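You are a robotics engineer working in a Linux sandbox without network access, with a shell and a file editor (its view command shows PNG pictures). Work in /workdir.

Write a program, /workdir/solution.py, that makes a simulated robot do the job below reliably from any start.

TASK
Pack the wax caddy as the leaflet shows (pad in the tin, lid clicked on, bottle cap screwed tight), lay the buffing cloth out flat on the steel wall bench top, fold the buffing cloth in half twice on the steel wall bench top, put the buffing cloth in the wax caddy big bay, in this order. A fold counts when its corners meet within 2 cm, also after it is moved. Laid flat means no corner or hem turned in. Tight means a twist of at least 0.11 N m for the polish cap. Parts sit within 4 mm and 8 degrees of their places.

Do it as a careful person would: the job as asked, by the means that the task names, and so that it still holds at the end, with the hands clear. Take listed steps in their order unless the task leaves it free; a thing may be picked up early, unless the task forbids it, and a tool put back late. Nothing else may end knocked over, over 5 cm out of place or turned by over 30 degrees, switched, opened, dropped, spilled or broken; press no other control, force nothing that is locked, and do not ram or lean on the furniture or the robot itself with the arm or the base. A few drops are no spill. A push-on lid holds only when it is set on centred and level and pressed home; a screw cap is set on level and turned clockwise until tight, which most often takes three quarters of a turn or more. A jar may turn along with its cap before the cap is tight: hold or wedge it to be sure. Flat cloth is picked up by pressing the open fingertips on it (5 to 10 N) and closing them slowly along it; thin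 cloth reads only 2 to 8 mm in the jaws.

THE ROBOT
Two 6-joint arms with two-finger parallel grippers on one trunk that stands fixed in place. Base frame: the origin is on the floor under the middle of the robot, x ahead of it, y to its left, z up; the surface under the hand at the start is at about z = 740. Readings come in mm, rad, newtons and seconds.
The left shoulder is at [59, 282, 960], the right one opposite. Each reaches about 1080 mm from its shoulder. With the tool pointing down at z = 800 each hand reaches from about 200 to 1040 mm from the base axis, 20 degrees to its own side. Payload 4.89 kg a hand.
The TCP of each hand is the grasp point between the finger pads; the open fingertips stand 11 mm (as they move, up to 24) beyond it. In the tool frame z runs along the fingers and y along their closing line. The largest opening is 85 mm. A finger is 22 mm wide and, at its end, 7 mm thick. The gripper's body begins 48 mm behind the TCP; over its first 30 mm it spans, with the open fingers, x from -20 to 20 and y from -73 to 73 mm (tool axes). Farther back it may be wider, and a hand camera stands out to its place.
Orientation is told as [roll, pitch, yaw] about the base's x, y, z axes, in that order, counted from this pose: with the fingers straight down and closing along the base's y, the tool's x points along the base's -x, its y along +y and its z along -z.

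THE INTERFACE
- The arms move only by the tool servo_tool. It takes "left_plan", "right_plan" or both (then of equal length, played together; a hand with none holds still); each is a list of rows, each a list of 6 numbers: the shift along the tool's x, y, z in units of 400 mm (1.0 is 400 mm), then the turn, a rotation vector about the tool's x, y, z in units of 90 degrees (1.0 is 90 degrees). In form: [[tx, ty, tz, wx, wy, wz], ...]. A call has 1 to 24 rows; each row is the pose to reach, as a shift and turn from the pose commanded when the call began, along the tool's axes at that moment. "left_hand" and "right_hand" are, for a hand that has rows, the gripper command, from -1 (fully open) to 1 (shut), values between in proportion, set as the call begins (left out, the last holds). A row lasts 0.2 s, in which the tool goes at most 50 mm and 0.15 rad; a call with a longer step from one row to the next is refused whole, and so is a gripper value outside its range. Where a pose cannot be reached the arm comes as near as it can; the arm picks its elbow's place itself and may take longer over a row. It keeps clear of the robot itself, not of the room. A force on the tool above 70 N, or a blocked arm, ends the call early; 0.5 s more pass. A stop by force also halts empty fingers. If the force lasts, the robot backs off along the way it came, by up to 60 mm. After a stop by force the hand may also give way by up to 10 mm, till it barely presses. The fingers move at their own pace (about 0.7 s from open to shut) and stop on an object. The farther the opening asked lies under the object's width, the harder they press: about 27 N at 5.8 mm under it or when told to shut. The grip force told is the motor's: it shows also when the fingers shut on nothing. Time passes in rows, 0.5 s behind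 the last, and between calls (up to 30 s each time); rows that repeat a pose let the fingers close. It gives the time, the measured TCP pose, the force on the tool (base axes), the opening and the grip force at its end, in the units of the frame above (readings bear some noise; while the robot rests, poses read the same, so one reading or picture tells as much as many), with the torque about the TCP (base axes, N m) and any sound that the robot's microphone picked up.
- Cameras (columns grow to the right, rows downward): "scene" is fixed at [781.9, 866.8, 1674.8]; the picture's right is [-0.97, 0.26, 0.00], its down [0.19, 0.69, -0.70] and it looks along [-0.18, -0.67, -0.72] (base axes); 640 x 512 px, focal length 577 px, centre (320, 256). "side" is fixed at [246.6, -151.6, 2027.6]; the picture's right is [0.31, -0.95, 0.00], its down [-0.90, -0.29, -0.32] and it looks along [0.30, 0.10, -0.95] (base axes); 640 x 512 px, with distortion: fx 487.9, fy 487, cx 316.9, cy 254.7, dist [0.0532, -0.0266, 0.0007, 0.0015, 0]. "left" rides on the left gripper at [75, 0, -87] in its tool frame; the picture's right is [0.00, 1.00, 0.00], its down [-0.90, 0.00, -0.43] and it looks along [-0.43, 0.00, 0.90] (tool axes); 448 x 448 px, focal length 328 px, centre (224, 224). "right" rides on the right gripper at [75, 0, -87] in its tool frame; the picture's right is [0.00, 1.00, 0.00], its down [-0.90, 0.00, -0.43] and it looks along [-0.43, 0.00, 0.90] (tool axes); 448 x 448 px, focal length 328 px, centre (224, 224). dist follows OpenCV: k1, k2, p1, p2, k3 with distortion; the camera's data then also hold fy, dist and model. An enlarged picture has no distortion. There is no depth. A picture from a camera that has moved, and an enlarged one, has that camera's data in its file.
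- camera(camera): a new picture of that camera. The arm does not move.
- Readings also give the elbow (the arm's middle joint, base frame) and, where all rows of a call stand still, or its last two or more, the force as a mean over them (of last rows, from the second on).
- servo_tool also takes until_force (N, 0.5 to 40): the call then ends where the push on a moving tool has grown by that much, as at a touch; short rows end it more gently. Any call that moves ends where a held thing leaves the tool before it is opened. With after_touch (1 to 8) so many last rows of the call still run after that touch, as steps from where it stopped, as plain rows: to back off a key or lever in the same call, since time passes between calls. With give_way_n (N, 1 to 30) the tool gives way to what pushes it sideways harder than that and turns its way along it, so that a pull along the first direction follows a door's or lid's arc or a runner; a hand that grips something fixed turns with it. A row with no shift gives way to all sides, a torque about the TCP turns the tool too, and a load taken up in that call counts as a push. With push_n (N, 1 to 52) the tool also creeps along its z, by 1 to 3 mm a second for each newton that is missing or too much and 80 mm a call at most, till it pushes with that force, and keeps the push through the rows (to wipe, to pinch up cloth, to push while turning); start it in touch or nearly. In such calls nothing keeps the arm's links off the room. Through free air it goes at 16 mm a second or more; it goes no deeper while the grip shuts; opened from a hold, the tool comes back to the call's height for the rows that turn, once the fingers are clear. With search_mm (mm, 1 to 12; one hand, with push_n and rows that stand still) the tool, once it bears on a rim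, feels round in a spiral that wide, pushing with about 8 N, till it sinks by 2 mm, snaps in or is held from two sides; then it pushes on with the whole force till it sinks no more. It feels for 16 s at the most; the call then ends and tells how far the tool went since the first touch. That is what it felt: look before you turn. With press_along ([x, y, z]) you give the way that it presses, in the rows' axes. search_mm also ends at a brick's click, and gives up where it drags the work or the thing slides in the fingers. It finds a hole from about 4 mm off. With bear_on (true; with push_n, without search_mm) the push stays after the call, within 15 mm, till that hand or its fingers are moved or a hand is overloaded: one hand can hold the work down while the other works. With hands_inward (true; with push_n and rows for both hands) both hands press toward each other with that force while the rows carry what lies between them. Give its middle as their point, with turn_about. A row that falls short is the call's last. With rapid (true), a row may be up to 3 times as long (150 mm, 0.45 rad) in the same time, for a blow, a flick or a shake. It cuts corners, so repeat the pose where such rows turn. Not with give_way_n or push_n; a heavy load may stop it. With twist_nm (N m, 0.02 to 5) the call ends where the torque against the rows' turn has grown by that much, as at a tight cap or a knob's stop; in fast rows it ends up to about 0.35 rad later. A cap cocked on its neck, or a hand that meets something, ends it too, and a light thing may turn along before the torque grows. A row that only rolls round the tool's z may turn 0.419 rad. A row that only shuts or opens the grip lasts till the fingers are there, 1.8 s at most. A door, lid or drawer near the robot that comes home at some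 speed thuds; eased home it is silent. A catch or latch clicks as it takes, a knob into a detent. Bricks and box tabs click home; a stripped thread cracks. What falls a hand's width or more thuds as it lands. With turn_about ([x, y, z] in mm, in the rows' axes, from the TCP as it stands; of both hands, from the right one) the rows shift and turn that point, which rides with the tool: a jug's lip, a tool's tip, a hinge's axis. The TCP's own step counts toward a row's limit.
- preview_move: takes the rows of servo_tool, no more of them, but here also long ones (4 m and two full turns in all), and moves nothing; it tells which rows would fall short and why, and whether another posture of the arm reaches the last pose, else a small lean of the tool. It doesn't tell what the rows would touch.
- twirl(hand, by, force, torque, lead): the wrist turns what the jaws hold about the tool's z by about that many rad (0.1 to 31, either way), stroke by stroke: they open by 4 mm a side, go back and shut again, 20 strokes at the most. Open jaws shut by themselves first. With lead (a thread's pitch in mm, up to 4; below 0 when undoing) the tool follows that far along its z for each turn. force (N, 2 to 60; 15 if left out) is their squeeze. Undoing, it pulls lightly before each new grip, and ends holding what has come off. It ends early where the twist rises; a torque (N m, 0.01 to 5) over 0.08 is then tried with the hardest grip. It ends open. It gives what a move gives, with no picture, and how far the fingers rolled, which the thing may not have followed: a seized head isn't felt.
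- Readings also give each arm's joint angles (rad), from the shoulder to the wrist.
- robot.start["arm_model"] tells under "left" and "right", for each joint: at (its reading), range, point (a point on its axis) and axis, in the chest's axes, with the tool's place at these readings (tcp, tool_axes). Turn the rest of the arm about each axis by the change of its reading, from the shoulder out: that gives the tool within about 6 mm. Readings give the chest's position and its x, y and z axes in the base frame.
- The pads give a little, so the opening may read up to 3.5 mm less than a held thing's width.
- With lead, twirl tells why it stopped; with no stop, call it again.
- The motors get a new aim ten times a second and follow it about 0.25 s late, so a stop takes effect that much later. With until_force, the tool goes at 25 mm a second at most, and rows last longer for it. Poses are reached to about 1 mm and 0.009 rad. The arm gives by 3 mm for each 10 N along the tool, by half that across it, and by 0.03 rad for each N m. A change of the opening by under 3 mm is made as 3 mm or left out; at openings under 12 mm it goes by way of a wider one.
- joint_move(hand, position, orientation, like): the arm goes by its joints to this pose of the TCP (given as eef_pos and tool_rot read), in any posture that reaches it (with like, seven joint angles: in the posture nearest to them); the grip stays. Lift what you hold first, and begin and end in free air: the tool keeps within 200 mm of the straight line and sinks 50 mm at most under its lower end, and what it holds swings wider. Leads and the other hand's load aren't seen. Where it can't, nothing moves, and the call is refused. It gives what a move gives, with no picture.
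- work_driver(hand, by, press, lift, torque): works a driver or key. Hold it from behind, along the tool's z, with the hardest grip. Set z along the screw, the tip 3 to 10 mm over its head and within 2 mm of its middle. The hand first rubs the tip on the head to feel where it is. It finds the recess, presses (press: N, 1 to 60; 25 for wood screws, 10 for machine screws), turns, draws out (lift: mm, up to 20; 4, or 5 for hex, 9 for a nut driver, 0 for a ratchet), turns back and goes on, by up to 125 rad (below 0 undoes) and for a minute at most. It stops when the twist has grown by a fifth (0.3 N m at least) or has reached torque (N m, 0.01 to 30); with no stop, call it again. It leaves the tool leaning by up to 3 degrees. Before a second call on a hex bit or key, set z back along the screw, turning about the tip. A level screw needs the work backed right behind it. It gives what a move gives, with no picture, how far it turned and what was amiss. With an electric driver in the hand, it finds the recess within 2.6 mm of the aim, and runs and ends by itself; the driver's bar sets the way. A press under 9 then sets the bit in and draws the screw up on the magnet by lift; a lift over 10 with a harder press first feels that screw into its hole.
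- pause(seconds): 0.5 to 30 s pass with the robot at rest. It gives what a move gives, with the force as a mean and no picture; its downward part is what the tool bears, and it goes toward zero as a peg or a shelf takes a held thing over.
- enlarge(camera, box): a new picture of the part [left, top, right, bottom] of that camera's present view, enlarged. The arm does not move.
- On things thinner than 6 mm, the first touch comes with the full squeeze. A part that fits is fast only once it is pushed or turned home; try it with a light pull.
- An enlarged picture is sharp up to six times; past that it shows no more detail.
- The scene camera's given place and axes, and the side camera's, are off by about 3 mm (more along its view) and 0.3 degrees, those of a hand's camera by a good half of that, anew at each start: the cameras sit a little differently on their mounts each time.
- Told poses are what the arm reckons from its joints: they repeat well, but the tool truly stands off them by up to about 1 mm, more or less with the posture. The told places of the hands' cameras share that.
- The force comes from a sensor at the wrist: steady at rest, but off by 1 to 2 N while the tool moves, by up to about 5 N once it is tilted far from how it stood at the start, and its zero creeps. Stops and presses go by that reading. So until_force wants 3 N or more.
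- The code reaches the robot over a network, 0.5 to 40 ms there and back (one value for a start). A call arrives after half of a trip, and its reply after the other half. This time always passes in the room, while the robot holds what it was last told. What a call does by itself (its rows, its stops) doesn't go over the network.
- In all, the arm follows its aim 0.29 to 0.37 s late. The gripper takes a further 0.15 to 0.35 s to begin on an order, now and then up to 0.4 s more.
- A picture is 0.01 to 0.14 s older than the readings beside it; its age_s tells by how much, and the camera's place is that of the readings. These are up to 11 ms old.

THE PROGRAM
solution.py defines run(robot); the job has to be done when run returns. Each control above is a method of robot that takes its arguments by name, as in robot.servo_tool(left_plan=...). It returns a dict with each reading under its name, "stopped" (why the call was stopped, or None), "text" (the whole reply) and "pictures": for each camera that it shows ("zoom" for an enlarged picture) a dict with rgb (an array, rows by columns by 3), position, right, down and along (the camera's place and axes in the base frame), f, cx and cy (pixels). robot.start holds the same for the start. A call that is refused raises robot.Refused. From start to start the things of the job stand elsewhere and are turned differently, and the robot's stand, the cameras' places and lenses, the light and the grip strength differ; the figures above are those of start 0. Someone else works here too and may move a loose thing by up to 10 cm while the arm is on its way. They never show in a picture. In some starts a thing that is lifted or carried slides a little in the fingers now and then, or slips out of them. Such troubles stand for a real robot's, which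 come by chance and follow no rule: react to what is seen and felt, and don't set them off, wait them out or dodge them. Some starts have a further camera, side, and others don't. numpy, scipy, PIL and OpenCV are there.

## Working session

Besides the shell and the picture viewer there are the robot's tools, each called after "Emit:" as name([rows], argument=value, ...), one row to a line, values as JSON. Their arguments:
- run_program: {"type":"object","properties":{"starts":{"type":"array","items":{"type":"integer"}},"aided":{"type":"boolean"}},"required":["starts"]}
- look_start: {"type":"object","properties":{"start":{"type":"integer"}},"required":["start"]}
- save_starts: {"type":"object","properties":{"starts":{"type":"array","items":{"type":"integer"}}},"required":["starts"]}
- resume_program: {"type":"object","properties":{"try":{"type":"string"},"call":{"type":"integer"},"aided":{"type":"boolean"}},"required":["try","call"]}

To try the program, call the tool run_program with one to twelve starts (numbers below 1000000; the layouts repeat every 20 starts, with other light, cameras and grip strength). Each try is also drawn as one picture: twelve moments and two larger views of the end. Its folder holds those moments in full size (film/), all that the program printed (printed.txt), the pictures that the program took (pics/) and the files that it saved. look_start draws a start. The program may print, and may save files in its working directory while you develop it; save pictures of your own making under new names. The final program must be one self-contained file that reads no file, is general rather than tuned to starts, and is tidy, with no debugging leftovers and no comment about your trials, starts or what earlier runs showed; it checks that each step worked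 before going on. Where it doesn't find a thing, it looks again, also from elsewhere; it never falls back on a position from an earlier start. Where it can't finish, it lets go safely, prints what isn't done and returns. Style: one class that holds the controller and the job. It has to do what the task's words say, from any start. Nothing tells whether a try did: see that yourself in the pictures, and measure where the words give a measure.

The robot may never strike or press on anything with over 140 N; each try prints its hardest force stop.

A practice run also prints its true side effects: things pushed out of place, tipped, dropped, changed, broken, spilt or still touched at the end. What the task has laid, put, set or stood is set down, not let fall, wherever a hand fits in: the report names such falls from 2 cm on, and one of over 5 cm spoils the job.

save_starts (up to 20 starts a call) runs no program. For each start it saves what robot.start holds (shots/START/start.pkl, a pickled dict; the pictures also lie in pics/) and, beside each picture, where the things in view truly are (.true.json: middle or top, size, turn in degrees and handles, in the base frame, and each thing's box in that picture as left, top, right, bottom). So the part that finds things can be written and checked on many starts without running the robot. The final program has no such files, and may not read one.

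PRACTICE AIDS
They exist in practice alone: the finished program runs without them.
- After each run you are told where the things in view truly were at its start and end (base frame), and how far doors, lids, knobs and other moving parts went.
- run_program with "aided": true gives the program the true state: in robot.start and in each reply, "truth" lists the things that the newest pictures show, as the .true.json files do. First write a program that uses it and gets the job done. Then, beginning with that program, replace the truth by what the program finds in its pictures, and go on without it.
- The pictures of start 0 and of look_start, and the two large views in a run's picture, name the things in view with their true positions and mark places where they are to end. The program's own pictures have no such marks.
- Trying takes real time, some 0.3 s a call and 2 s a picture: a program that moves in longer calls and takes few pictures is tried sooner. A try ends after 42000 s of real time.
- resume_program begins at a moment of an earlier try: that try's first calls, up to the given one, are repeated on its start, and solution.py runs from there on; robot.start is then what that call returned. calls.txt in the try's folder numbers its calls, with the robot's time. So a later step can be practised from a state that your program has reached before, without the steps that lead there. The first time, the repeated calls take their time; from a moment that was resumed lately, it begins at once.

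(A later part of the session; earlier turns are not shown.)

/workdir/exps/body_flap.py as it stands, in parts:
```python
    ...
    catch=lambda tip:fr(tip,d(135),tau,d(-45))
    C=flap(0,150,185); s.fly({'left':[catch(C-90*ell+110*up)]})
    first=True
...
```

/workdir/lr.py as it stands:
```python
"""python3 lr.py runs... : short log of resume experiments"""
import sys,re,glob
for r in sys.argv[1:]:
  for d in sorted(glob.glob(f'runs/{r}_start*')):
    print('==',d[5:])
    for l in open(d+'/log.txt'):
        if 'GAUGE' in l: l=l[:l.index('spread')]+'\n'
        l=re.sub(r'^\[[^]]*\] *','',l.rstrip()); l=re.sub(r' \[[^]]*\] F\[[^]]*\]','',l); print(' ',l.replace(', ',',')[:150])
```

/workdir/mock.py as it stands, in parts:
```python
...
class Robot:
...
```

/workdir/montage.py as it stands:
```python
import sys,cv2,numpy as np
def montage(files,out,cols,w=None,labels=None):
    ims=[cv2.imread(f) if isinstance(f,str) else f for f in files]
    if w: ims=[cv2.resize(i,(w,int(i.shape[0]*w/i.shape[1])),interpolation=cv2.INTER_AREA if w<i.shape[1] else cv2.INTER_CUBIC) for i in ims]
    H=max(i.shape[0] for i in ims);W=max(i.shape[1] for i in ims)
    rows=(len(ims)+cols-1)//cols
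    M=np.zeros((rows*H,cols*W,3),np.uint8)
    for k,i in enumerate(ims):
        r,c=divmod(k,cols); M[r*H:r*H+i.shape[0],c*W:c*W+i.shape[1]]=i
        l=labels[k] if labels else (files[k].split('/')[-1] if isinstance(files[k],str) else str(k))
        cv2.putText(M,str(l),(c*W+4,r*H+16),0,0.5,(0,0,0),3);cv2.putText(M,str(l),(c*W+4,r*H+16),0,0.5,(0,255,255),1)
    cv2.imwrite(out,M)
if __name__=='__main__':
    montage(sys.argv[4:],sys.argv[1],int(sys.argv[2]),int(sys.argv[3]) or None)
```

```bash
cd /workdir; python3 lr.py 037; ls runs/037_start9; python3 montage.py m1.png 4 360 runs/037_start9/p0*.png
```

```text
== 037_start9
  VAR true=1
  origin [389.7 -63.4 740. ]
  fold1 spread 301 [[390,86,742],[685,85,745],[691,83,742],[394,83,741]] 762.0
calls.txt
film
film.png
log.txt
p001_run_.json
p001_run_.png
pics
printed.txt
solution.py
```

```bash
cd /workdir; cat src/20_camera.py src/50_outline.py src/60_cloth.py src/dev.py
```

```text
    # ------------------------------------------------------------------- cameras

    def picture(self, hand, around=None, half=None):
        """A hand camera's whole view, the open fingers blanked; or half (mm) each side of a point, enlarged."""
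        if around is None:
            pic = self.note(self.robot.camera(camera=hand))["pictures"][hand]
            image = pic["rgb"].astype(np.float32)
            image[262:, :125] = image[262:, 325:] = image[425:] = np.nan
            return {**pic, "image": image}
        pose = self.pose(hand)
        axes = self.axes(pose)
        lens = {"position": pose[:3] + axes @ LENS, "right": axes[:, 1], "down": axes @ [-0.902, 0, -0.431],
                "along": axes @ [-0.431, 0, 0.902], "f": 328, "cx": 224, "cy": 224}
        size = np.clip(half * 328 / ((np.asarray(around) - lens["position"]) @ lens["along"]), 38, 223)
        middle = np.clip(self.project(lens, around), size, 448 - size)
        box = [int(round(edge)) for edge in (*(middle - size), *(middle + size))]
        pic = self.note(self.robot.enlarge(camera=hand, box=box))["pictures"]["zoom"]
        return {**pic, "image": pic["rgb"].astype(np.float32)}

    def eye(self, xy, height, offset=(0, 0), yaw=0.0):
        """The pose in which the camera, so high over the bench and so far aside, sees xy clear of the fingers."""
        pose = np.array([0, 0, 0, -np.arctan2(offset[1], height), 0.235 + np.arctan2(offset[0], height), yaw])
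        pose[:3] = [*(xy + self.turned(offset, yaw)), TABLE + height] - self.axes(pose) @ LENS
        return pose

    def overhead(self, xy, z, yaw):
        """The upright pose in which the camera stands over a point of the level z."""
        return self.at(xy + self.turned([LENS[0] - 10, 0], yaw), z + 190 + LENS[2], yaw)

    @staticmethod
    def project(pic, points):
        """Pixel coordinates (column, row) of points of the base frame."""
        ray = np.asarray(points, float) - pic["position"]
        depth = np.maximum(ray @ pic["along"], 1e-3)
        return np.stack([pic["cx"] + pic["f"] * (ray @ pic["right"]) / depth,
                         pic["cy"] + pic["f"] * (ray @ pic["down"]) / depth], -1) - 0.5

    @staticmethod
    def grid(low, high, pitch):
        return np.moveaxis(np.mgrid[low[0]:high[0]:pitch, low[1]:high[1]:pitch], 0, -1)

    def sample(self, pic, points, z):
        """The colours at these points of the level z; NaN where the picture does not show them."""
        pixels = self.project(pic, np.concatenate([points, np.full((*points.shape[:-1], 1), z)], -1))
        return cv2.remap(pic["image"], pixels.astype(np.float32), None, cv2.INTER_LINEAR, borderValue=[np.nan] * 3)

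    @staticmethod
    def tint(colours, name):
        """How clearly colours are of this kind: 0.5 is the border, 0 and 1 are sure."""
        red, green, blue = np.moveaxis(colours, -1, 0)
        top = np.maximum(np.maximum(red, green), blue) + 10
        excess = {
            "yellow": lambda: np.minimum(np.minimum(red, green) - blue - 0.18 * top, green - 0.7 * red) / top,
            "orange": lambda: np.minimum(red - blue - 0.45 * top, 0.75 * red - green) / top,
            "green": lambda: (green - np.maximum(red, blue)) / top - 0.08,
            "blue": lambda: np.minimum(blue - red - 0.2 * top, green - red) / top,
            "purple": lambda: (np.minimum(red, blue) - green) * 3 / (red + green + blue + 30) - 0.17,
            "bluish": lambda: (blue - red) / top + 0.02,
            "dark": lambda: np.minimum((150 - top) / 400, np.minimum(red - green, red - blue) / top + 0.15),
            "white": lambda: np.minimum((top - 125) / 400, np.minimum(red, blue) / top - 0.54),
        }[name]()
        return np.clip(0.5 + 5 * excess, 0, 1)

    @staticmethod
    def mean_seen(layers, fewest=1):
        """The mean over the views that show a point; 0 where too few of them do."""
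        seen = np.isfinite(layers).sum(0)
        return np.nansum(layers, 0) / np.maximum(seen, 1) * (seen >= fewest)

    @staticmethod
    def outline(mask):
        """The border of the largest patch of a mask, as array indices."""
        borders = cv2.findContours(mask.astype(np.uint8), cv2.RETR_EXTERNAL, cv2.CHAIN_APPROX_NONE)[0]
        return max(borders, key=cv2.contourArea)[:, 0, ::-1] if borders else np.zeros((0, 2), int)

    # ----------------------------------------------------------- seeing the cloth

    def trace(self, views, middle, half):
        """The cloth's outline, anticlockwise in steps of 1 mm, and its height, from the shift between views."""
        points = self.grid(middle - half, middle + half, 1.0)
        tints = np.array([self.tint(cv2.GaussianBlur(self.sample(pic, points, TABLE + 1), (0, 0), 0.8), "purple")
                          for pic in views])
        merged = self.mean_seen(tints)
        cells = self.outline(merged > 0.5).astype(float)
        if len(cells) < 200:
            raise Unfinished("the cloth was lost from view")
        if cv2.contourArea(cells.astype(np.float32), True) < 0:
            cells = cells[::-1]
        cells = ndimage.gaussian_filter1d(cells, 1.2, axis=0, mode="wrap")
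        run = np.cumsum(np.linalg.norm(cells - np.roll(cells, 1, 0), axis=1))
        cells = np.stack([np.interp(np.arange(run[-1]), run, column, period=run[-1]) for column in cells.T], -1)
        outward = self.turned(np.roll(cells, -3, 0) - np.roll(cells, 3, 0), -QUARTER)
        outward /= np.linalg.norm(outward, axis=1, keepdims=True) + 1e-6
        cells += 0.5 * outward
        shifts, slants = [], []
        for pic, tint in zip(views, tints):
            mask = np.zeros(merged.shape, np.uint8)
            cv2.fillPoly(mask, [self.outline(np.where(np.isnan(tint), merged, tint) > 0.5)[:, ::-1].copy()], 1)
            depth = cv2.distanceTransform(mask, cv2.DIST_L2, 5) - cv2.distanceTransform(1 - mask, cv2.DIST_L2, 5)
            shifts.append(ndimage.map_coordinates(cv2.GaussianBlur(depth, (0, 0), 1), cells.T, order=1))
            slants.append(((points[0, 0] + cells - pic["position"][:2]) * outward).sum(1) / (pic["position"][2] - TABLE))
        slants = np.array(slants) - np.mean(slants, 0)
        heights = (np.array(shifts) * slants).sum(0) / ((slants ** 2).sum(0) + 1e-6)
        return points[0, 0] + cells, heights - np.clip(np.percentile(heights, 15), -3, 2)

    def corners(self, border, heights):
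        """The points of the outline; doubt is small where it is square, sharp and low, as a free corner is."""
        count = len(border)
        ahead, behind = np.roll(border, -14, 0) - border, border - np.roll(border, 14, 0)
        bend = self.wrap(self.bearing(ahead.T) - self.bearing(behind.T))
        found = []
        for index in np.nonzero((bend == ndimage.maximum_filter1d(bend, 41, mode="wrap")) & (bend > 0.5))[0]:
            legs = [border[(index + side * np.arange(5, 26)) % count] for side in (1, -1)]
            ways = [self.unit(leg[11:].mean(0) - leg[:10].mean(0)) for leg in legs]
            crooked = max(np.std(leg @ self.turned(way, QUARTER)) for leg, way in zip(legs, ways))
            angle = self.wrap(self.bearing(ways[1]) - self.bearing(ways[0]) - QUARTER)
            inward = self.turned(ways[0], (angle + QUARTER) / 2)
            near, far = (np.clip(heights[(index + np.arange(-span, span + 1)) % count], 0, 20).mean() for span in (12, 40))
            doubt = abs(angle) / 0.35 + near / 3 + far / 8 + crooked / 1.5
            found.append(Corner(border[index] - 1.5 * inward, inward, index, doubt))
        return found

    def share(self):
        """How much of the cloth's area its outline holds."""
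        return cv2.contourArea(self.cloth.astype(np.float32)) / CLOTH ** 2

    def lies_flat(self, corners):
        """Tells whether the outline is the whole square, with four free corners and no dent in a hem."""
        best = sorted(sorted(corners, key=lambda corner: corner.doubt)[:4], key=lambda corner: corner.index)
        if len(best) < 4 or max(corner.doubt for corner in best) > 3.2 or self.share() < 0.975:
            return False
        square = np.array([corner.xy for corner in best], np.float32)
        dent = max(cv2.pointPolygonTest(square, tuple(xy), True) for xy in self.cloth[::4])
        self.log("flat?", round(dent, 1), np.linalg.norm(square - np.roll(square, 1, 0), axis=1))  # dev
        return dent < 8 and np.linalg.norm(square - np.roll(square, 1, 0), axis=1).min() > CLOTH - 15

    def spot_cloth(self, hand, around, half):
        """Looks down on where the cloth should be, or searches the bench; gives the picture and its middle."""
        for _ in range(4):
            self.fly({hand: self.detour(hand, self.eye(around, 520), 900),
                      OTHER[hand]: self.detour(OTHER[hand], self.at(PARKED[OTHER[hand]], 1040, 0.0), 900)}, {hand: 85})
            pic = self.picture(hand, [*around, TABLE], half)
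            found = self.find_heap([pic])
            if not found:
                self.survey([])
            middle = (self.cloth.min(0) + self.cloth.max(0)) / 2
            if found and np.abs(self.cloth - around).max() < half - 15:
                return pic, middle
            around, half = middle, 310
        raise Unfinished("the cloth could not be seen as a whole")

    def view_cloth(self, around):
        """Traces the cloth from above and from four sides; gives the points of its outline."""
        pic, middle = self.spot_cloth("left", around, 310)
        views = [pic]
        for offset in ((-190, 0), (0, -190), (190, 0), (0, 190)):
            self.fly({"left": [self.eye(middle, 410, offset)]})
            views.append(self.picture("left", [*middle, TABLE], 250))
        self.cloth, heights = self.trace(views, middle, 270)
        return self.corners(self.cloth, heights)

    def gauge(self, hand, around, half):
        """Measures the flat or folded cloth: the middles of its left, near, right and far side, and its size.

        The two views are half a turn apart, so that the camera's own error cancels."""
        middles, sizes = [], []
        for yaw in (QUARTER, -QUARTER):
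            self.fly({hand: self.detour(hand, self.eye(around, 200 + 1.5 * half, yaw=yaw), 900),
                      OTHER[hand]: self.detour(OTHER[hand], self.at(PARKED[OTHER[hand]], 1040, 0.0), 900)}, {hand: 85})
            self.note(self.robot.pause(seconds=0.5))
            pic = self.picture(hand, [*around, TABLE], half)
            if not self.find_heap([pic]):
                return None, np.zeros(2)
            self.cloth = self.trace([pic], around, half)[0]
            angle = self.wrap(np.radians(cv2.minAreaRect(self.cloth.astype(np.float32))[2]), QUARTER)
            square = self.turned(self.cloth, -angle)
            tips = square[(square @ DIAGONALS.T).argmax(0)]
            halves = (tips + np.roll(tips, -1, 0)) / 2
            middles.append(self.cloth[np.linalg.norm(square - halves[:, None], axis=2).argmin(1)])
            sizes.append(np.ptp(square, axis=0))
        self.gauged(middles, sizes)  # dev
        return np.mean(middles, 0), np.mean(sizes, 0)

    # --------------------------------------------------------- handling the cloth

    def leaning(self, xy, z, yaw, forward=(0, 0), lean=0.0):
        """The pose with the shut fingertips at xy and z and the hand leaning forward over them."""
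        turn = Rotation.from_rotvec([-lean * forward[1], lean * forward[0], 0]) * Rotation.from_euler("z", yaw)
        roll, pitch, about = turn.as_euler("xyz")
        return np.array([*([*xy, z] + turn.apply([0, 0, self.tip(0)])), roll, pitch, yaw + self.wrap(about - yaw)])

    def abreast(self, way, width, deeper=0.0, **options):
        """Moves both hands, so far apart, through steps of (middle, z, turn of their line, yaws to it, lean).

        deeper: by how much the left hand holds the cloth deeper than the right one."""
        paths = {hand: [self.leaning(middle + self.turned([0, SIDE[hand] * width / 2], turn), z, turn + yaws[index], *lean)
                        for middle, z, turn, yaws, *lean in way] for index, hand in enumerate(HANDS)}
        for pose in paths["left"]:
            pose[:3] += deeper * self.axes(pose)[:, 2]
        return self.follow(paths, **options)

    @staticmethod
    def elbow_room(turn):
        """How near the hands may come to each other when their line is turned so far from the y axis."""
        return 135 + 70 * np.sin(turn) ** 2

    def awkward(self, hand, xy, yaw):
        """By how much (mm) a hand on the bench there would overreach or crowd what stands near."""
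        gap = np.maximum(*self.gaps(self.leaning(xy, TABLE, yaw), 40, self.obstacles("cloth"))).min()
        return (max(0, self.stretch(hand, xy) - REACH - 40) + max(0, 230 - xy[0]) + 3 * max(0, 5 - gap)
                + 200 * max(0, abs(yaw - self.heading(hand, xy)) - 2.8))

    def touch(self, spots, opening, push):
        """Presses the open fingertips on the cloth at {hand: (xy, yaw)}; False if a hand does not get there."""
        grips = dict.fromkeys(spots, opening)
        hover = {hand: self.at(xy, 830, yaw) for hand, (xy, yaw) in spots.items()}
        self.fly({hand: self.detour(hand, pose, 900) for hand, pose in hover.items()}, grips)
        if any(np.linalg.norm((self.pose(hand) - pose)[:3]) > 8 for hand, pose in hover.items()):
            self.say("blocked")  # dev
            return False
        self.follow({hand: [self.at(xy, TABLE + 4 + self.tip(opening), yaw)] for hand, (xy, yaw) in spots.items()},
                    step=25)
        self.stand(grips, rows=3, push_n=push)
        return True

    def lift_off(self, hands):
        self.follow({hand: [self.raised(hand, 830)] for hand in hands}, step=25)

    def holds_cloth(self, hand):
        return 0.7 < self.opening(hand) < 20

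    def pinch(self, spots, slack=None):
        """Pinches the cloth up at the spots, the hands first pushing it together by slack; False if one misses."""
        self.log("spots", {h: (xy.round(), round(float(np.degrees(y)))) for h, (xy, y) in spots.items()})  # dev
        if not self.touch(spots, PINCH, 7):
            return False
        if slack is not None:
            self.follow({hand: [self.pose(hand) - [*(SIDE[hand] * slack / 2), 0, 0, 0, 0]] for hand in HANDS},
                        step=6, push_n=7)
        self.stand(dict.fromkeys(spots, 0), rows=2, push_n=7)
        self.say("shut", spots)  # dev
        if all(map(self.holds_cloth, spots)):
            return True
        self.unpinch(spots)
        return False

    def unpinch(self, hands):
        """Opens the pressing fingertips, which smooths out what they gathered, and lifts them off."""
        self.stand(dict.fromkeys(hands, PINCH + 6), rows=3, push_n=5)
        self.lift_off(hands)

    # ---------------------------------------------------------------- laying flat

    def trail(self, hand, body):
        """Hangs the cloth from one hand and lays it down by drawing it over the bench; body: where it lay."""
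        start = self.pose(hand)
< truncated lines 258-290 >
...nd]) / 8
        crowding = self.elbow_room(turn) + 10 - np.linalg.norm(spots["left"][0] - spots["right"][0])
        return cost + max(0, crowding) / 6, spots, side

    def take_hem(self, spots):
        """Pinches a hem at both spots, lifts it and draws it taut; gives its width, or None if it is no hem."""
        across = spots["left"][0] - spots["right"][0]
        turn = self.wrap(self.bearing(across) - QUARTER)
        excess = np.linalg.norm(across) - max(195, self.elbow_room(turn) + 5)
        if not self.pinch(spots, excess * self.unit(across) if excess > 5 else None):
            return None
        left, right = (self.pose(hand) for hand in HANDS)
        middle, twists = (left + right)[:2] / 2, np.array([left[5], right[5]]) - turn
        way = [(middle + (self.work - middle) * done, z, turn * (1 - done), twists * (1 - done))
               for done, z in ((0, 836), (0, 1036), (0.33, 1066), (0.67, 1066), (1, 1066))]
        self.abreast(way, max(self.elbow_room(turn), 0.95 * np.linalg.norm((left - right)[:2])), step=40)
        self.say("lifted")  # dev
        if self.pose("left")[2] < 800:
            self.unpinch(HANDS)
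            return None
        if all(map(self.holds_cloth, HANDS)) and not self.state["stopped"]:
            self.abreast(way[-1:], 262, step=5, until_force=3)
            width = np.linalg.norm((self.pose("left") - self.pose("right"))[:2]) - 8
            self.say("taut %.0f" % (width + 8))  # dev
            if width < 248 and all(map(self.holds_cloth, HANDS)):
                return width
        hand = "left" if self.holds_cloth("left") else "right"
        self.stand({OTHER[hand]: 40})
        self.park(OTHER[hand])
        self.trail(hand, self.work - self.pose(hand)[:2])
        return None

    def spread(self, width, side, turned_over):
        """Lays the hanging cloth down so that it trails behind the held hem on this side (x)."""
        self.abreast([(self.work + (side * x, 0), z, 0, (0, 0))
                      for x, z in ((190, 1066), (170, 1010), (-95, 790), (-195, 770), (-195, 741 + 14 * turned_over))],
                     width, step=35)
        if turned_over:
            self.stand(dict.fromkeys(HANDS, 40))
        else:
            self.stand(dict.fromkeys(HANDS, 40), rows=3, push_n=5)
            self.follow({hand: [self.pose(hand) + [0, SIDE[hand] * 23, 0, 0, 0, 0]] for hand in HANDS}, step=6, push_n=5)
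        self.lift_off(HANDS)

    def haul(self, side):
        """Draws the cloth back by its trailing corners, which pulls out the wrinkles that the fingers left."""
        ways = {hand: np.array([side, SIDE[hand]]) for hand in HANDS}
        spots = {hand: (self.cloth[(self.cloth @ way).argmax()] - 20 * way, 0.0) for hand, way in ways.items()}
        room = min(110, min(195 - side * (xy[0] - self.work[0]) for xy, _ in spots.values()))
        if room > 20 and self.touch(spots, 10, 5):
            self.follow({hand: [self.pose(hand) + [side * room, 3 * SIDE[hand], 0, 0, 0, 0]] for hand in HANDS},
                        step=12, push_n=5)
            self.lift_off(HANDS)

    def flatten(self):
        """Works the cloth by its free corners till it is seen to lie flat.

        Corners that still lie tucked under after the cloth was spread are freed by turning it over."""
        around, tried, trailing, last = self.cloth.mean(0), [], 0, None
        for _ in range(self.ROUNDS):
            corners = self.view_cloth(around)
            self.viewed(corners)  # dev
            if self.lies_flat(corners):
                return
            around = self.work
            if last == "spread" and self.share() > 0.85 and sum(corner.doubt < 4 for corner in corners) > 3:
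                self.log("HAUL")  # dev
                self.haul(trailing)
                last = "hauled"
                continue
            corners = [corner._replace(doubt=corner.doubt + 2 * sum(np.linalg.norm(corner.xy - xy) < 30 for xy in tried))
                       for corner in corners]
            inset = 30 + 5 * (len(tried) % 3)
            holds = [(left, right, *self.hem_hold(left, right, inset))
                     for left in corners for right in corners if left is not right]
            left, right, cost, spots, side = min(holds, key=lambda hold: hold[0].doubt + hold[1].doubt + hold[2])
            self.log("pair %.1f %.1f + %.1f" % (left.doubt, right.doubt, cost), left.xy, right.xy, side)  # dev
            if left.doubt + right.doubt + cost < 5 + 3 * (self.share() > 0.7):
                turn_over = last in ("spread", "hauled") and any(
                    trailing * (corner.xy - self.cloth.mean(0))[0] < 0 for corner in (left, right))
                self.log("FLIP" if turn_over else "SPREAD")  # dev
                width = self.take_hem(spots)
                if width:
                    tried, trailing, last = [], -side if turn_over else side, "turned over" if turn_over else "spread"
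                    self.spread(width, trailing, turn_over)
                    continue
                tried.append(max(left, right, key=lambda corner: corner.doubt).xy)
            else:
                corner = min(corners, key=lambda corner: corner.doubt)
                self.log("HOIST", corner.xy, round(corner.doubt, 1))  # dev
                laid = self.hoist(corner, inset)
                if laid is not None:
                    tried, last = [laid] * (1 + sum(np.linalg.norm(corner.xy - xy) < 30 for xy in tried)), None
                    continue
                tried.append(corner.xy)
            around = self.cloth.mean(0)
        raise Unfinished("the cloth could not be laid flat")

    # -------------------------------------------------------- folding and stowing

    def regrip(self, xy, yaw):
        """Raises the pinched crease to a ridge and takes that deeper with the left hand, so that both layers
        are held; gives how much deeper."""
        for rise in (28, 10, 10):
            self.follow({hand: [self.pose(hand) + [0, 0, rise, 0, 0, 0]] for hand in HANDS}, step=12)
            self.peek("raised")  # dev
            self.stand({"left": 50})
            self.move("left", self.at(xy, TABLE + 10 + self.tip(0), yaw), step=12)
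            self.stand({"left": 0})
            self.peek("regripped")  # dev
            if self.opening("left") > 3.05:
                break
        return self.pose("right")[2] - self.pose("left")[2]

    def fold(self, fold, middles):
        """Lifts the cloth at the crease till both halves hang, and lays them down by drawing them forward."""
        left, right = middles[list(fold.sides)]
        along = self.unit(left - right)
        turn = self.wrap(self.bearing(along) - QUARTER)
        ends = left - fold.insets[0] * along, right + fold.insets[1] * along
        spots = {hand: (xy, turn + yaw) for hand, xy, yaw in zip(HANDS, ends, fold.yaws)}
        if not self.pinch(spots):
            return False
        deeper = self.regrip(*spots["left"]) if fold.layers > 1 else 0.0
        hang, low = (CLOTH - PINCH) / 2, deeper * np.cos(fold.lean)
        last = self.work + (CLOTH / 4 - PINCH / 2) * fold.forward
        way = [(np.mean(ends, 0), TABLE + hang + 25, turn, fold.yaws)]
        way += [(last - back * fold.forward, TABLE + z, fold.turn, fold.yaws, fold.forward, lean * fold.lean)
                for back, z, lean in ((hang + 110, hang + 25, 0), (hang + 85, hang - 5, 0),
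                                      (hang - 20, 0.4 * hang + low / 2, 0.7), (25, 25 + low, 1), (0, 10 + low, 1))]
        self.abreast(way[:2], np.linalg.norm(ends[0] - ends[1]) + 1, deeper, step=25); way = way[2:]; self.peek("hung")  # dev
        self.abreast(way, np.linalg.norm(ends[0] - ends[1]) + 1, deeper, step=25)
        self.say("folded"); self.peek("laid")  # dev
        self.stand(dict.fromkeys(HANDS, 24))
        back_off = (deeper + 22) * np.array([*(np.sin(fold.lean) * fold.forward), np.cos(fold.lean), 0, 0, 0])
        self.follow({hand: [self.pose(hand) + back_off + [0, 0, up, 0, 0, 0] for up in (0, 60)] for hand in HANDS}, step=20)
        return True

    def fold_twice(self):
        """Folds the flat cloth; gives the middles of its sides, or None if a fold does not measure right."""
        middles, _ = self.gauge("left", self.cloth.mean(0), 210)
        for fold, hand, half in zip(FOLDS, HANDS, (210, 140)):
            for _ in range(3):
                if middles is None or self.fold(fold, middles):
                    break
                middles, _ = self.gauge("left", self.cloth.mean(0), 210)
            middles, size = self.gauge(hand, self.work, half)
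            if np.abs(size - fold.size).max() > fold.leeway:
                return None
        return middles

    def stow(self, middles, heel):
        """Takes the folded cloth by the corner where all its layers join, the one nearest to heel, and draws it
        cornerwise over the caddy's rim into the bay; gives where that corner then is."""
        centre = middles.mean(0)
        heel = min(middles + np.roll(middles, 1, 0) - centre, key=lambda xy: np.linalg.norm(xy - heel))
        ahead, forward = self.unit(heel - centre), DIAGONALS[3]
        start, end = heel - 34 * ahead, self.caddy["bay"] + 64 * forward
        if not self.pinch({"right": (start, self.bearing(-ahead))}):
            return heel
        turns = [start, end - np.clip((end - start) @ forward, 0, 330) * forward, end]
        tail, way = centre, [self.leaning(start, TABLE + 20, self.bearing(-ahead))]
        for first, second in zip(turns, turns[1:]):
            for xy in np.linspace(first, second, int(np.linalg.norm(second - first) / 20) + 2)[1:]:
                tail = xy + 70 * self.unit(tail - xy)
                z = np.interp(np.linalg.norm(xy - end), (0, 60, 260, 330), (760, 800, 800, 760))
                way.append(self.leaning(xy, z, self.bearing(tail - xy)))
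        self.move("right", *way, self.leaning(end, 750, way[-1][5]), step=25)
        self.say("in bay", ["right"])  # dev
        heel = self.pose("right")[:2] + 34 * forward
        self.unpinch(["right"])
        return heel

    def fold_cloth(self):
        """Lays the cloth flat and folds it, anew if a fold goes wrong; gives the middles of its sides."""
        self.work = np.array([min(760, self.leaflet[:, 0].min() - 45) - 195, max(self.caddy["bay"][1] + 380, 10)])
        for _ in range(self.REFOLDS):
            self.flatten()
            middles = self.fold_twice()
            if middles is not None:
                return middles
            self.log("REFOLD")  # dev
        raise Unfinished("the cloth's corners would not meet")

    def stow_cloth(self, middles):
        heel = middles.mean(0) + 100 * sum(fold.forward for fold in FOLDS)
        for _ in range(3):
            heel = self.stow(middles, heel)
            middles, size = self.gauge("right", self.spot_cloth("right", heel, 310)[1], 140)
            if middles is None or size.max() > 180:
                break
            if np.abs(self.cloth - self.caddy["bay"]).max() < 108:
                return
        raise Unfinished("the cloth does not lie folded in the bay")


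import time, json
TRUE={'tin':'paste wax tin','pad':'applicator pad','lid':'wax tin lid','bottle':'polish bottle','cap':'polish cap','brush':'detail brush'}
class Dev(WaxKitJob):
    def __init__(s, robot):
        super().__init__(robot); s.T0=time.time(); s.f=open('log.txt','a'); s.T={}; s.n=0; s.tag='x'; s.note(robot.start)
        if 'left_eef_pos' not in s.state: s.note(robot.pause(seconds=.5))
    def note(s,r):
        for t in r.get('truth') or []: s.T[t['name']]=t
        return super().note(r)
    def log(s,*a):
        np.set_printoptions(precision=1,suppress=True,linewidth=250)
        print('[%4.0f %5.1f]'%(time.time()-s.T0,s.state['t']),*a,file=s.f,flush=True)
    def truth(s,name):
        for t in s.state.get('truth') or []:
            if t['name']==TRUE.get(name,name): return t
    def say(s,tag,hands=HANDS):
        st=s.state
        s.log(tag,*[f"| {h[0]} {st[h+'_eef_pos']} F{st[h+'_contact_force']} o{st[h+'_opening']} g{st[h+'_grip_force']}" for h in hands],(st['stopped'] or '')[:70],[l for l in st['text'].split('\n') if 'heard' in l] or '')
    def picture(s,hand,around=None,half=None):
        import inspect
        pic=super().picture(hand,around,half); s.n+=1
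        fr=inspect.stack()[1]; 
        for fr in inspect.stack()[1:]:
            if not fr.function.startswith('<'): break
        name='p%03d_%s_%s'%(s.n,fr.function,str(fr.frame.f_locals.get('name','')).replace(' ',''))
        d={k:(v.tolist() if isinstance(v,np.ndarray) else v) for k,v in pic.items() if k not in('rgb','image')}
        d.update(truth=s.state.get('truth'),cloth=s.truth('buffing cloth'),known=s.T,hand=hand,pose=s.pose(hand).tolist(),opening=s.opening(hand),t=s.state['t'],around=None if around is None else [float(v) for v in around])
        cv2.imwrite(name+'.png',pic['rgb'][:,:,::-1]); json.dump(d,open(name+'.json','w')); return pic
    def true_at(s,name):
        t=s.truth(name.replace('filled ','')); return t and (t['centre'],t['tilt'])
    def in_hand(s,hand,name): return ''
    def own(s):
        c=s.T.get('buffing cloth'); return None if c is None else np.array(c['own_corners'])
    def viewed(s,corners):
        c=s.T.get('buffing cloth')
        if c is None: s.log('VIEW %.3f'%s.share(),sorted(round(float(k.doubt),1) for k in corners)[:5]); return
        O=s.own(); f=lambda k:(lambda d:'%.1f%s'%(k.doubt,'T%d'%d.argmin() if d.min()<9 else ''))(np.linalg.norm(O[:,:2]-k.xy,axis=1))
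        s.log('VIEW p%d %.3f'%(s.n-4,s.share()),c['lies_open'],c['top_z'],' '.join(f(k) for k in sorted(corners,key=lambda k:k.doubt)[:5]),O.astype(int).tolist())
    def gauged(s,middles,sizes):
        O=s.own()
        if O is None: s.log('GAUGE',np.mean(sizes,0)); return
        s.log('GAUGE p%d'%(s.n-1),'size',np.mean(sizes,0),'spread %.0f'%np.linalg.norm(O-O[:,None],axis=2).max(),O.astype(int).tolist(),'mid',np.mean(middles,0).round(1).tolist(),'diff',np.mean(middles[0]-middles[1],0))
    ROUNDS=14; REFOLDS=2
    def peek(s,name):
        s.picture('left',s.pose('left')[:3]+[0,14,-20],48); s.say(name); O=s.own()
        if O is not None and s.truth('buffing cloth'): s.log('  ',name,O.astype(int).tolist(),s.T['buffing cloth']['top_z'])
    def sweep(s):
        s.survey([]); by=s.caddy['bay'][1]+335
        for i,n in enumerate(['bottle','brush','tin','lid','pad','cap']):
            if n in s.packed or TRUE[n] not in s.T: continue
            t=s.T[TRUE[n]]; p=t['centre']; d=t['size'][0]; z=max(747,740+t['size'][2]-25)+s.tip(d); h='left' if p[1]>60 else 'right'
            if p[1]<by-215 and p[0]>s.caddy['bay'][0]-110: continue
            s.park(OTHER[h]); s.travel(h,s.at(p,880,0),d+22); s.move(h,s.at(p,z,0)); s.stand({h:0})
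            q=[420+30*i,by+700] if h=='left' else [330,by-680]
            s.fly({h:[s.at(p,900,0),s.at(q,900,0)]}); s.stand({h:85})
        s.loose={}; s.log('swept')
```

```bash
cd /workdir; cat mock2.py | head -60; cat mk.sh; cat runs/037_start9/calls.txt | tail -12
```

```text
"""smoke test: mock robot, vision of parts by truth, cloth pictures replayed from run 014"""
import sys,inspect,random
src=open('/workdir/mock.py').read().split("os.makedirs")[0]; exec(src)
sys.path.insert(0,'/workdir'); from off import load,TRUE
os.makedirs('/tmp/mock',exist_ok=True); os.chdir('/tmp/mock'); os.system('rm -f *')
ns=runpy.run_path('/workdir/solution.py'); J=ns['WaxKitJob']; g=J.pose.__globals__
r=Robot(0); T={t['name']:t for t in r.st['truth']}
SEQ=sys.argv[1].split(',') if len(sys.argv)>1 else ['0/a0','0/b','0/c0','0/d0','1/c1','1/c2','1/d2']; GS=['1/d2','1/f1','1/f2','1/f3']; st={'v':-1,'i':0,'g':-1}
def picture(s,hand,around=None,half=None):
    fn=[f.function for f in inspect.stack()[1:4]]
    if 'spot_cloth' in fn: st['v']+=1; st['i']=0
    if 'spot_cloth' in fn or 'view_cloth' in fn:
        st['i']+=1; return load('/workdir/runs/014_start%s_%d'%(SEQ[min(st['v'],len(SEQ)-1)],st['i']-1))
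    if 'gauge' in fn: st['g']+=1; return load('/workdir/runs/014_start%s_0'%GS[min(3,st['g']//2)])
    return load('/workdir/runs/014_start0/a0_0')
J.picture=picture
def survey(s,names):
    c=np.array(T['wax caddy']['centre'][:2]); s.caddy={k:c+v for k,v in g['CADDY'].items()}
    L=T['leaflet']; s.leaflet=np.array(L['centre'][:2])+s.turned([[-96.5,-210],[-96.5,210]],np.radians(L['yaw']+90))
    C=np.array(T['buffing cloth']['corners'])[:,:2]; s.cloth=np.vstack([np.linspace(C[i],C[(i+1)%4],150) for i in range(4)])
    for n in names: s.loose[n]=np.array(T[TRUE[n]]['centre'][:2])
J.survey=survey
def fit(s,pic,name,xy,z): s.last=1; return np.array([*xy,10.])
J.fit_circle=fit
J.find_part=lambda s,v,n,lo,hi:np.array(T[TRUE[n]]['centre'][:2])
GG={'n':0}
def gauge(s,hand,around,half):
    n=GG['n']; GG['n']+=1
    sz=np.array([(297,297),(302,151),(154,155),(154,155)][min(n,3)],float); c=np.array(s.work if n<3 else s.caddy['bay'])+(3,2)
    if n==0: c=c+(30,20)
    s.fly({hand: s.detour(hand, s.eye(c, 400, yaw=-np.pi/2), 900)})
    C=c+np.array([[1,1],[-1,1],[-1,-1],[1,-1]])*sz/2; s.cloth=np.vstack([np.linspace(C[i],C[(i+1)%4],150) for i in range(4)])
    return (C+np.roll(C,-1,0))/2,sz
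J.gauge=gauge
_sp=J.spot_cloth
J.spot_cloth=lambda s,h,a,half: _sp(s,h,a,half) if h=='left' else (None,a)
_so=r.servo_tool
def servo(**k):
    if k.get('until_force')==3: k={a:([[v*.3 for v in row] for row in b] if a.endswith('plan') else b) for a,b in k.items()}
    o=_so(**k)
    if k.get('push_n')==48: o['right_wrist_torque']=[0,0,.2]; 
    if k.get('push_n')==30: o['text']='heard: snap'
    return o
r.servo_tool=servo
ns['run'](r); print('mock ok',r.n,'calls',round(r.st['t']),'s')
#!/bin/bash
cd /workdir
if [ -n "$1" ]; then cat src/[0-8]*.py src/dev.py $1 > solution.py; else cat src/[0-9]*.py | grep -v '# dev$' > solution.py; fi
python3 -m py_compile solution.py && date
96 150.4 s enlarge
97 152.4 s servo_tool
98 153.7 s servo_tool
99 154.9 s servo_tool
100 157.6 s servo_tool
101 157.6 s camera
102 163.2 s servo_tool
103 165.9 s servo_tool
104 167.3 s servo_tool
105 168.1 s servo_tool
106 170.7 s servo_tool
107 170.8 s enlarge
```

```bash
cd /workdir; cat mock.py; sed -n 28,75p src/60_cloth.py | head -5; sed -n '/def trail/,/def take_hem/p' src/60_cloth.py
```

```text
"""crude offline smoke test: rows are checked and followed, pictures are the start's"""
import pickle,json,sys,runpy,os,numpy as np,copy
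from scipy.spatial.transform import Rotation as R
D=np.diag([-1.,1,-1])
class Robot:
    class Refused(Exception): pass
    def __init__(s,k):
        s.start=pickle.load(open(f'/workdir/shots/{k}/start.pkl','rb')); T={}
        for c in s.start['pictures']:
            for t in json.load(open(f'/workdir/shots/{k}/pics/000_{c}.true.json'))['things']: T[t['name']]=t
        s.start['truth']=list(T.values()); s.st={k:copy.deepcopy(v) for k,v in s.start.items() if k!='pictures'}; s.n=0; s.held={}
    def out(s,**k):
        for t in s.st['truth']:
            if 'lies_open' in t and s.n>90: t['lies_open']=1
        s.n+=1; return {**copy.deepcopy(s.st),'pictures':{},**k}
    def camera(s,camera): return s.out(pictures={camera:s.start['pictures'][camera]})
    def enlarge(s,camera,box): return s.out(pictures={'zoom':s.start['pictures'][camera]})
    def width(s,h):
        for t in s.st['truth']:
            if 'tilt' in t and np.linalg.norm(np.array(t['centre'][:2])-s.st[h+'_eef_pos'][:2])<8 and s.st[h+'_eef_pos'][2]<830: s.held[h]=t; return t['size'][0]
        return 2.
    def pause(s,seconds): s.st['t']+=seconds; return s.out()
    def servo_tool(s,**k):
        n=0
        for h in('left','right'):
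            rows=k.get(h+'_plan')
            if h+'_hand' in k: assert rows and -1<=k[h+'_hand']<=1; s.st[h+'_opening']=max(s.width(h),(1-k[h+'_hand'])*42.5)
            if not rows: continue
            n=len(rows); assert 1<=n<=24
            p0=np.array(s.st[h+'_eef_pos']); R0=R.from_euler('xyz',s.st[h+'_tool_rot']).as_matrix()@D; prev=np.zeros(6); m=3 if k.get('rapid') else 1
            for r in np.array(rows):
                a=(R.from_rotvec(prev[3:]*np.pi/2).inv()*R.from_rotvec(r[3:]*np.pi/2)).magnitude()
                assert np.linalg.norm(r[:3]-prev[:3])*400<=50*m,('step',r,prev)
                assert a<=.15*m or (a<=.419 and not np.any(r[:5])),('turn',a); prev=r
            s.st[h+'_eef_pos']=[round(float(v),1) for v in p0+R0@r[:3]*400]
            if h in s.held and s.st[h+'_opening']>s.held[h]['size'][0]+1: del s.held[h]
            if h in s.held: s.held[h]['centre'][:2]=s.st[h+'_eef_pos'][:2]
            s.st[h+'_tool_rot']=R.from_matrix(R0@R.from_rotvec(r[3:]*np.pi/2).as_matrix()@D).as_euler('xyz').tolist()
            ray=np.array(s.st[h+'_eef_pos'][:2])-[60,420 if h=='left' else -420]; sd=1 if h=='left' else -1
            s.st[h+'_joint angles'][0]=-sd*(np.arctan2(ray[1],ray[0])+sd*np.arcsin(min(1,134/np.linalg.norm(ray))))
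        s.st['t']+=n*.2+.5; return s.out()
os.makedirs('/tmp/mock',exist_ok=True); os.chdir('/tmp/mock'); os.system('rm -f log.txt')
r=Robot(int(sys.argv[1]) if len(sys.argv)>1 else 0); runpy.run_path('/workdir/solution.py')['run'](r); print('mock ok',r.n,'calls',round(r.st['t']),'s')
        return (max(0, self.stretch(hand, xy) - REACH - 40) + max(0, 230 - xy[0]) + 3 * max(0, 5 - gap)
                + 200 * max(0, abs(yaw - self.heading(hand, xy)) - 2.8))

    def touch(self, spots, opening, push):
        """Presses the open fingertips on the cloth at {hand: (xy, yaw)}; False if a hand does not get there."""
    def trail(self, hand, body):
        """Hangs the cloth from one hand and lays it down by drawing it over the bench; body: where it lay."""
        start = self.pose(hand)

        def plan(forward):
            yaw = start[5] + self.wrap(self.bearing(-forward) - self.bearing(body))
            ends = self.work - 260 * forward, self.work + 230 * forward
            return 20 * abs(yaw - start[5]) + sum(self.awkward(hand, xy, yaw) for xy in ends), yaw, forward, *ends
        _, yaw, forward, first, last = min(map(plan, DIAGONALS), key=lambda option: option[0])
        self.move(hand, self.raised(hand, 860), *self.detour(hand, self.at(first, 1130, yaw), 1130),
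                  self.at(first + 30 * forward, 1080, yaw), self.at(last - 60 * forward, 800, yaw),
                  self.at(last, 770, yaw), step=40)
        self.say("trailed %s" % forward, [hand])  # dev
        self.stand({hand: 46})
        self.lift_off([hand])
        return last + 30 * forward

    def hoist(self, corner, inset):
        """Shakes the cloth out by one point; gives where that comes to lie, or None."""
        xy = corner.xy + (inset + 6) * corner.inward
        yaw = self.wrap(self.bearing(corner.inward) - QUARTER, np.pi)
        hand = min(HANDS, key=lambda hand: self.stretch(hand, xy) + 10 * self.awkward(hand, xy, yaw))
        self.park(OTHER[hand])
        return self.trail(hand, corner.inward) if self.pinch({hand: (xy, yaw)}) else None

    def hem_hold(self, left, right, inset):
        """How to take two corners as the ends of one hem: a cost, the spots, and the side (x) the cloth lies on."""
        across = left.xy - right.xy
        turn = self.wrap(self.bearing(across) - QUARTER)
        side = 1 if self.turned(across, -QUARTER) @ (left.inward + right.inward) > 0 else -1
        spots, cost = {}, 3 * max(0, abs(turn) - 1.3) + max(0, np.linalg.norm(across) - CLOTH - 8)
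        for hand, corner in zip(HANDS, (left, right)):
            body, along = (self.turned(corner.inward, sense * SIDE[hand] * side * np.pi / 4) for sense in (1, -1))
            twist = self.wrap(self.bearing(side * body) - turn)
            spots[hand] = corner.xy + inset * along + 0.4 * inset * body, turn + twist
            cost += 0.6 * abs(twist) + self.awkward(hand, *spots[hand]) / 8
        crowding = self.elbow_room(turn) + 10 - np.linalg.norm(spots["left"][0] - spots["right"][0])
        return cost + max(0, crowding) / 6, spots, side

    def take_hem(self, spots):
```

```bash
cd /workdir; cat > mock3.py <<'E'
"""smoke test of a resume experiment: python3 mock3.py start"""
import sys,shutil
src=open('/workdir/mock.py').read().split("os.makedirs")[0]; exec(src)
k=int(sys.argv[1]); d='/tmp/mock_start%d'%k; os.makedirs(d,exist_ok=True); os.chdir(d); os.system('rm -f *')
keep=open('/workdir/variants.txt').read()
r=Robot(k%20)
for h,p in (('left',[620,-24,764]),('right',[345,-24,764])):
    r.st[h+'_eef_pos']=p; r.st[h+'_tool_rot']=[0,0,0]; r.start[h+'_eef_pos']=p
try: runpy.run_path('/workdir/solution.py')['run'](r); print('mock ok',r.n,'calls',round(r.st['t']),'s')
finally: open('/workdir/variants.txt','w').write(keep)
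E
sed -i "s/s.fly({'left':\[catch(C-90\*ell+110\*up)\]})/glide({'left':[catch(C-90*ell+110*up)]},step=45,turn=.14)/" exps/body_flap.py
cat exps/head.py exps/body_flap.py > exps/flap.py; ./mk.sh exps/flap.py; echo true=1 > variants.txt; python3 mock3.py 9; tail -30 /tmp/mock_start9/log.txt | cut -c1-200; cat variants.txt
```

```text
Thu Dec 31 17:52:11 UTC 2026
mock ok 30 calls 44 s
[   0   0.0] VAR true=1
[   0  10.4] origin [388. -64. 740.]
[   0  11.9]    fold1 spread 178 [[792, 294, 741], [835, 230, 764], [659, 217, 742], [714, 344, 741]] 804.0
[   0  19.1] K 170 nominal C [398.   96.  760.1]
[   0  19.1]    flap spread 178 [[792, 294, 741], [835, 230, 764], [659, 217, 742], [714, 344, 741]] 804.0
[   0  19.8] K 185 nominal C [405.5 103.5 770.7]
[   0  19.8]    flap spread 178 [[792, 294, 741], [835, 230, 764], [659, 217, 742], [714, 344, 741]] 804.0
[   0  19.8]    flap spread 178 [[792, 294, 741], [835, 230, 764], [659, 217, 742], [714, 344, 741]] 804.0
[   0  26.6] around | l [693.3, 273.7, 773.6] F[0.0, 0.0, 0.0] o60.00000000000001 g0.0 | r [489.5, 19.5, 872.6] F[0.0, 0.0, 0.0] o85.1 g0.2  
[   0  26.6]    around spread 178 [[792, 294, 741], [835, 230, 764], [659, 217, 742], [714, 344, 741]] 804.0
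[   0  27.3] caught | l [693.3, 273.7, 773.6] F[0.0, 0.0, 0.0] o2.0 g0.0 | r [489.5, 19.5, 872.6] F[0.0, 0.0, 0.0] o85.1 g0.2  
[   0  27.3]    caught spread 178 [[792, 294, 741], [835, 230, 764], [659, 217, 742], [714, 344, 741]] 804.0
[   0  33.5] over | l [605.4, 76.0, 848.6] F[0.0, 0.0, 0.0] o2.0 g0.0 | r [603.0, -64.8, 844.9] F[0.0, 0.0, 0.0] o85.1 g0.2  
[   0  33.5]    over spread 178 [[792, 294, 741], [835, 230, 764], [659, 217, 742], [714, 344, 741]] 804.0
[   0  35.2] laid | l [677.5, 76.0, 774.8] F[0.0, 0.0, 0.0] o2.0 g0.0 | r [673.0, -64.3, 770.5] F[0.0, 0.0, 0.0] o85.1 g0.2  
[   0  35.2]    laid spread 178 [[792, 294, 741], [835, 230, 764], [659, 217, 742], [714, 344, 741]] 804.0
[   0  35.2]    laid spread 178 [[792, 294, 741], [835, 230, 764], [659, 217, 742], [714, 344, 741]] 804.0
[   0  43.5]    FOLD2 spread 178 [[792, 294, 741], [835, 230, 764], [659, 217, 742], [714, 344, 741]] 804.0
true=1
```

Emit:
resume_program(try="014_start9", call=100, aided=true)

```text
start 9: the program ran to its end; ended at 199 s after 27 calls; force stops 0; side effects: wx pad on the floor; wx lid on the floor; picture: runs/038_start9/film.png
truly, at the start (base frame, mm): paste wax tin middle [349.0, 9.0, 759.0], turned -133.0 degrees; polish bottle middle [599.0, 415.0, 784.0], turned -73.0 degrees; detail brush middle [533.0, 104.0, 778.0], turned 96.0 degrees; applicator pad middle [615.0, 2.0, 748.0], turned 41.0 degrees; wax tin lid middle [465.0, -93.0, 752.0], turned 160.0 degrees; polish cap middle [410.0, 306.0, 748.0], turned 168.0 degrees; buffing cloth middle [750.0, 256.0, 756.0], its own corners [[792.0, 294.0, 741.0], [835.0, 230.0, 764.0], [659.0, 217.0, 742.0], [714.0, 344.0, 741.0]], 30% lying open; steel wall bench top top [630.0, -95.0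, 740.0], turned -90.0 degrees; wax caddy big bay top [641.0, -430.0, 744.0], turned -90.0 degrees; wax caddy middle [680.0, -430.0, 755.0], turned -90.0 degrees; leaflet middle [883.0, -51.0, 873.0], turned -100.0 degrees
truly, at the end (base frame, mm): paste wax tin middle [339.0, -217.0, 767.0], turned -179.0 degrees; polish bottle middle [419.0, 671.0, 759.0], turned 2.0 degrees; detail brush middle [507.0, 520.0, 753.0], turned 76.0 degrees; applicator pad middle [327.0, -774.0, 8.0], turned 29.0 degrees; wax tin lid middle [311.0, -839.0, 12.0], turned 164.0 degrees; polish cap middle [591.0, 729.0, 749.0], turned -84.0 degrees; buffing cloth middle [604.0, -14.0, 747.0], its own corners [[578.0, -24.0, 743.0], [661.0, 75.0, 745.0], [666.0, 74.0, 742.0], [580.0, -2.0, 743.0]], 27% lying open; steel wall bench top top [630.0, -95.0, 740.0], turned -90.0 degrees; wax caddy big bay top [641.0, -430.0, 744.0], turned -90.0 degrees; leaflet middle [883.0, -51.0, 873.0], turned -100.0 degrees; wax caddy middle [680.0, -430.0, 755.0], turned -90.0 degrees
```

```bash
cd /workdir; python3 lr.py 038; python3 montage.py m1.png 4 400 runs/038_start9/p0*.png
```

```text
== 038_start9
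  VAR true=1
  origin [390.1 -63.6 740. ]
  fold1 spread 301 [[389,85,742],[685,86,745],[690,83,742],[394,82,741]] 764.0
  K 170 nominal C [400.1  96.4 760.1]
  flap spread 281 [[444,105,751],[675,76,745],[680,73,742],[402,103,765]] 855.0
  K 185 nominal C [407.6 103.9 770.7]
  flap spread 236 [[468,94,743],[675,76,745],[679,73,742],[447,111,757]] 865.0
  flap spread 235 [[469,94,743],[675,76,745],[679,73,742],[448,111,757]] 865.0
  around | l o60.5 g0.1 | r o1.9 g42.7
  around spread 212 [[495,83,744],[671,76,745],[676,74,742],[465,92,744]] 865.0
  caught | l o0.0 g32.4 | r o1.9 g43.4
  caught spread 197 [[495,81,744],[670,75,745],[675,72,742],[479,91,743]] 865.0
  over | l o0.0 g32.6 | r o2.6 g42.7
  over spread 134 [[568,-19,743],[653,80,745],[659,79,742],[559,0,743]] 845.0
  laid | l o0.0 g31.8 | r o2.6 g42.9
  laid spread 132 [[576,-22,743],[654,80,745],[660,80,742],[577,0,743]] 771.0
  laid spread 132 [[576,-22,743],[654,80,745],[660,80,742],[577,0,743]] 771.0
  FOLD2 spread 132 [[578,-24,743],[661,75,745],[666,74,742],[580,-2,743]] 770.0
```

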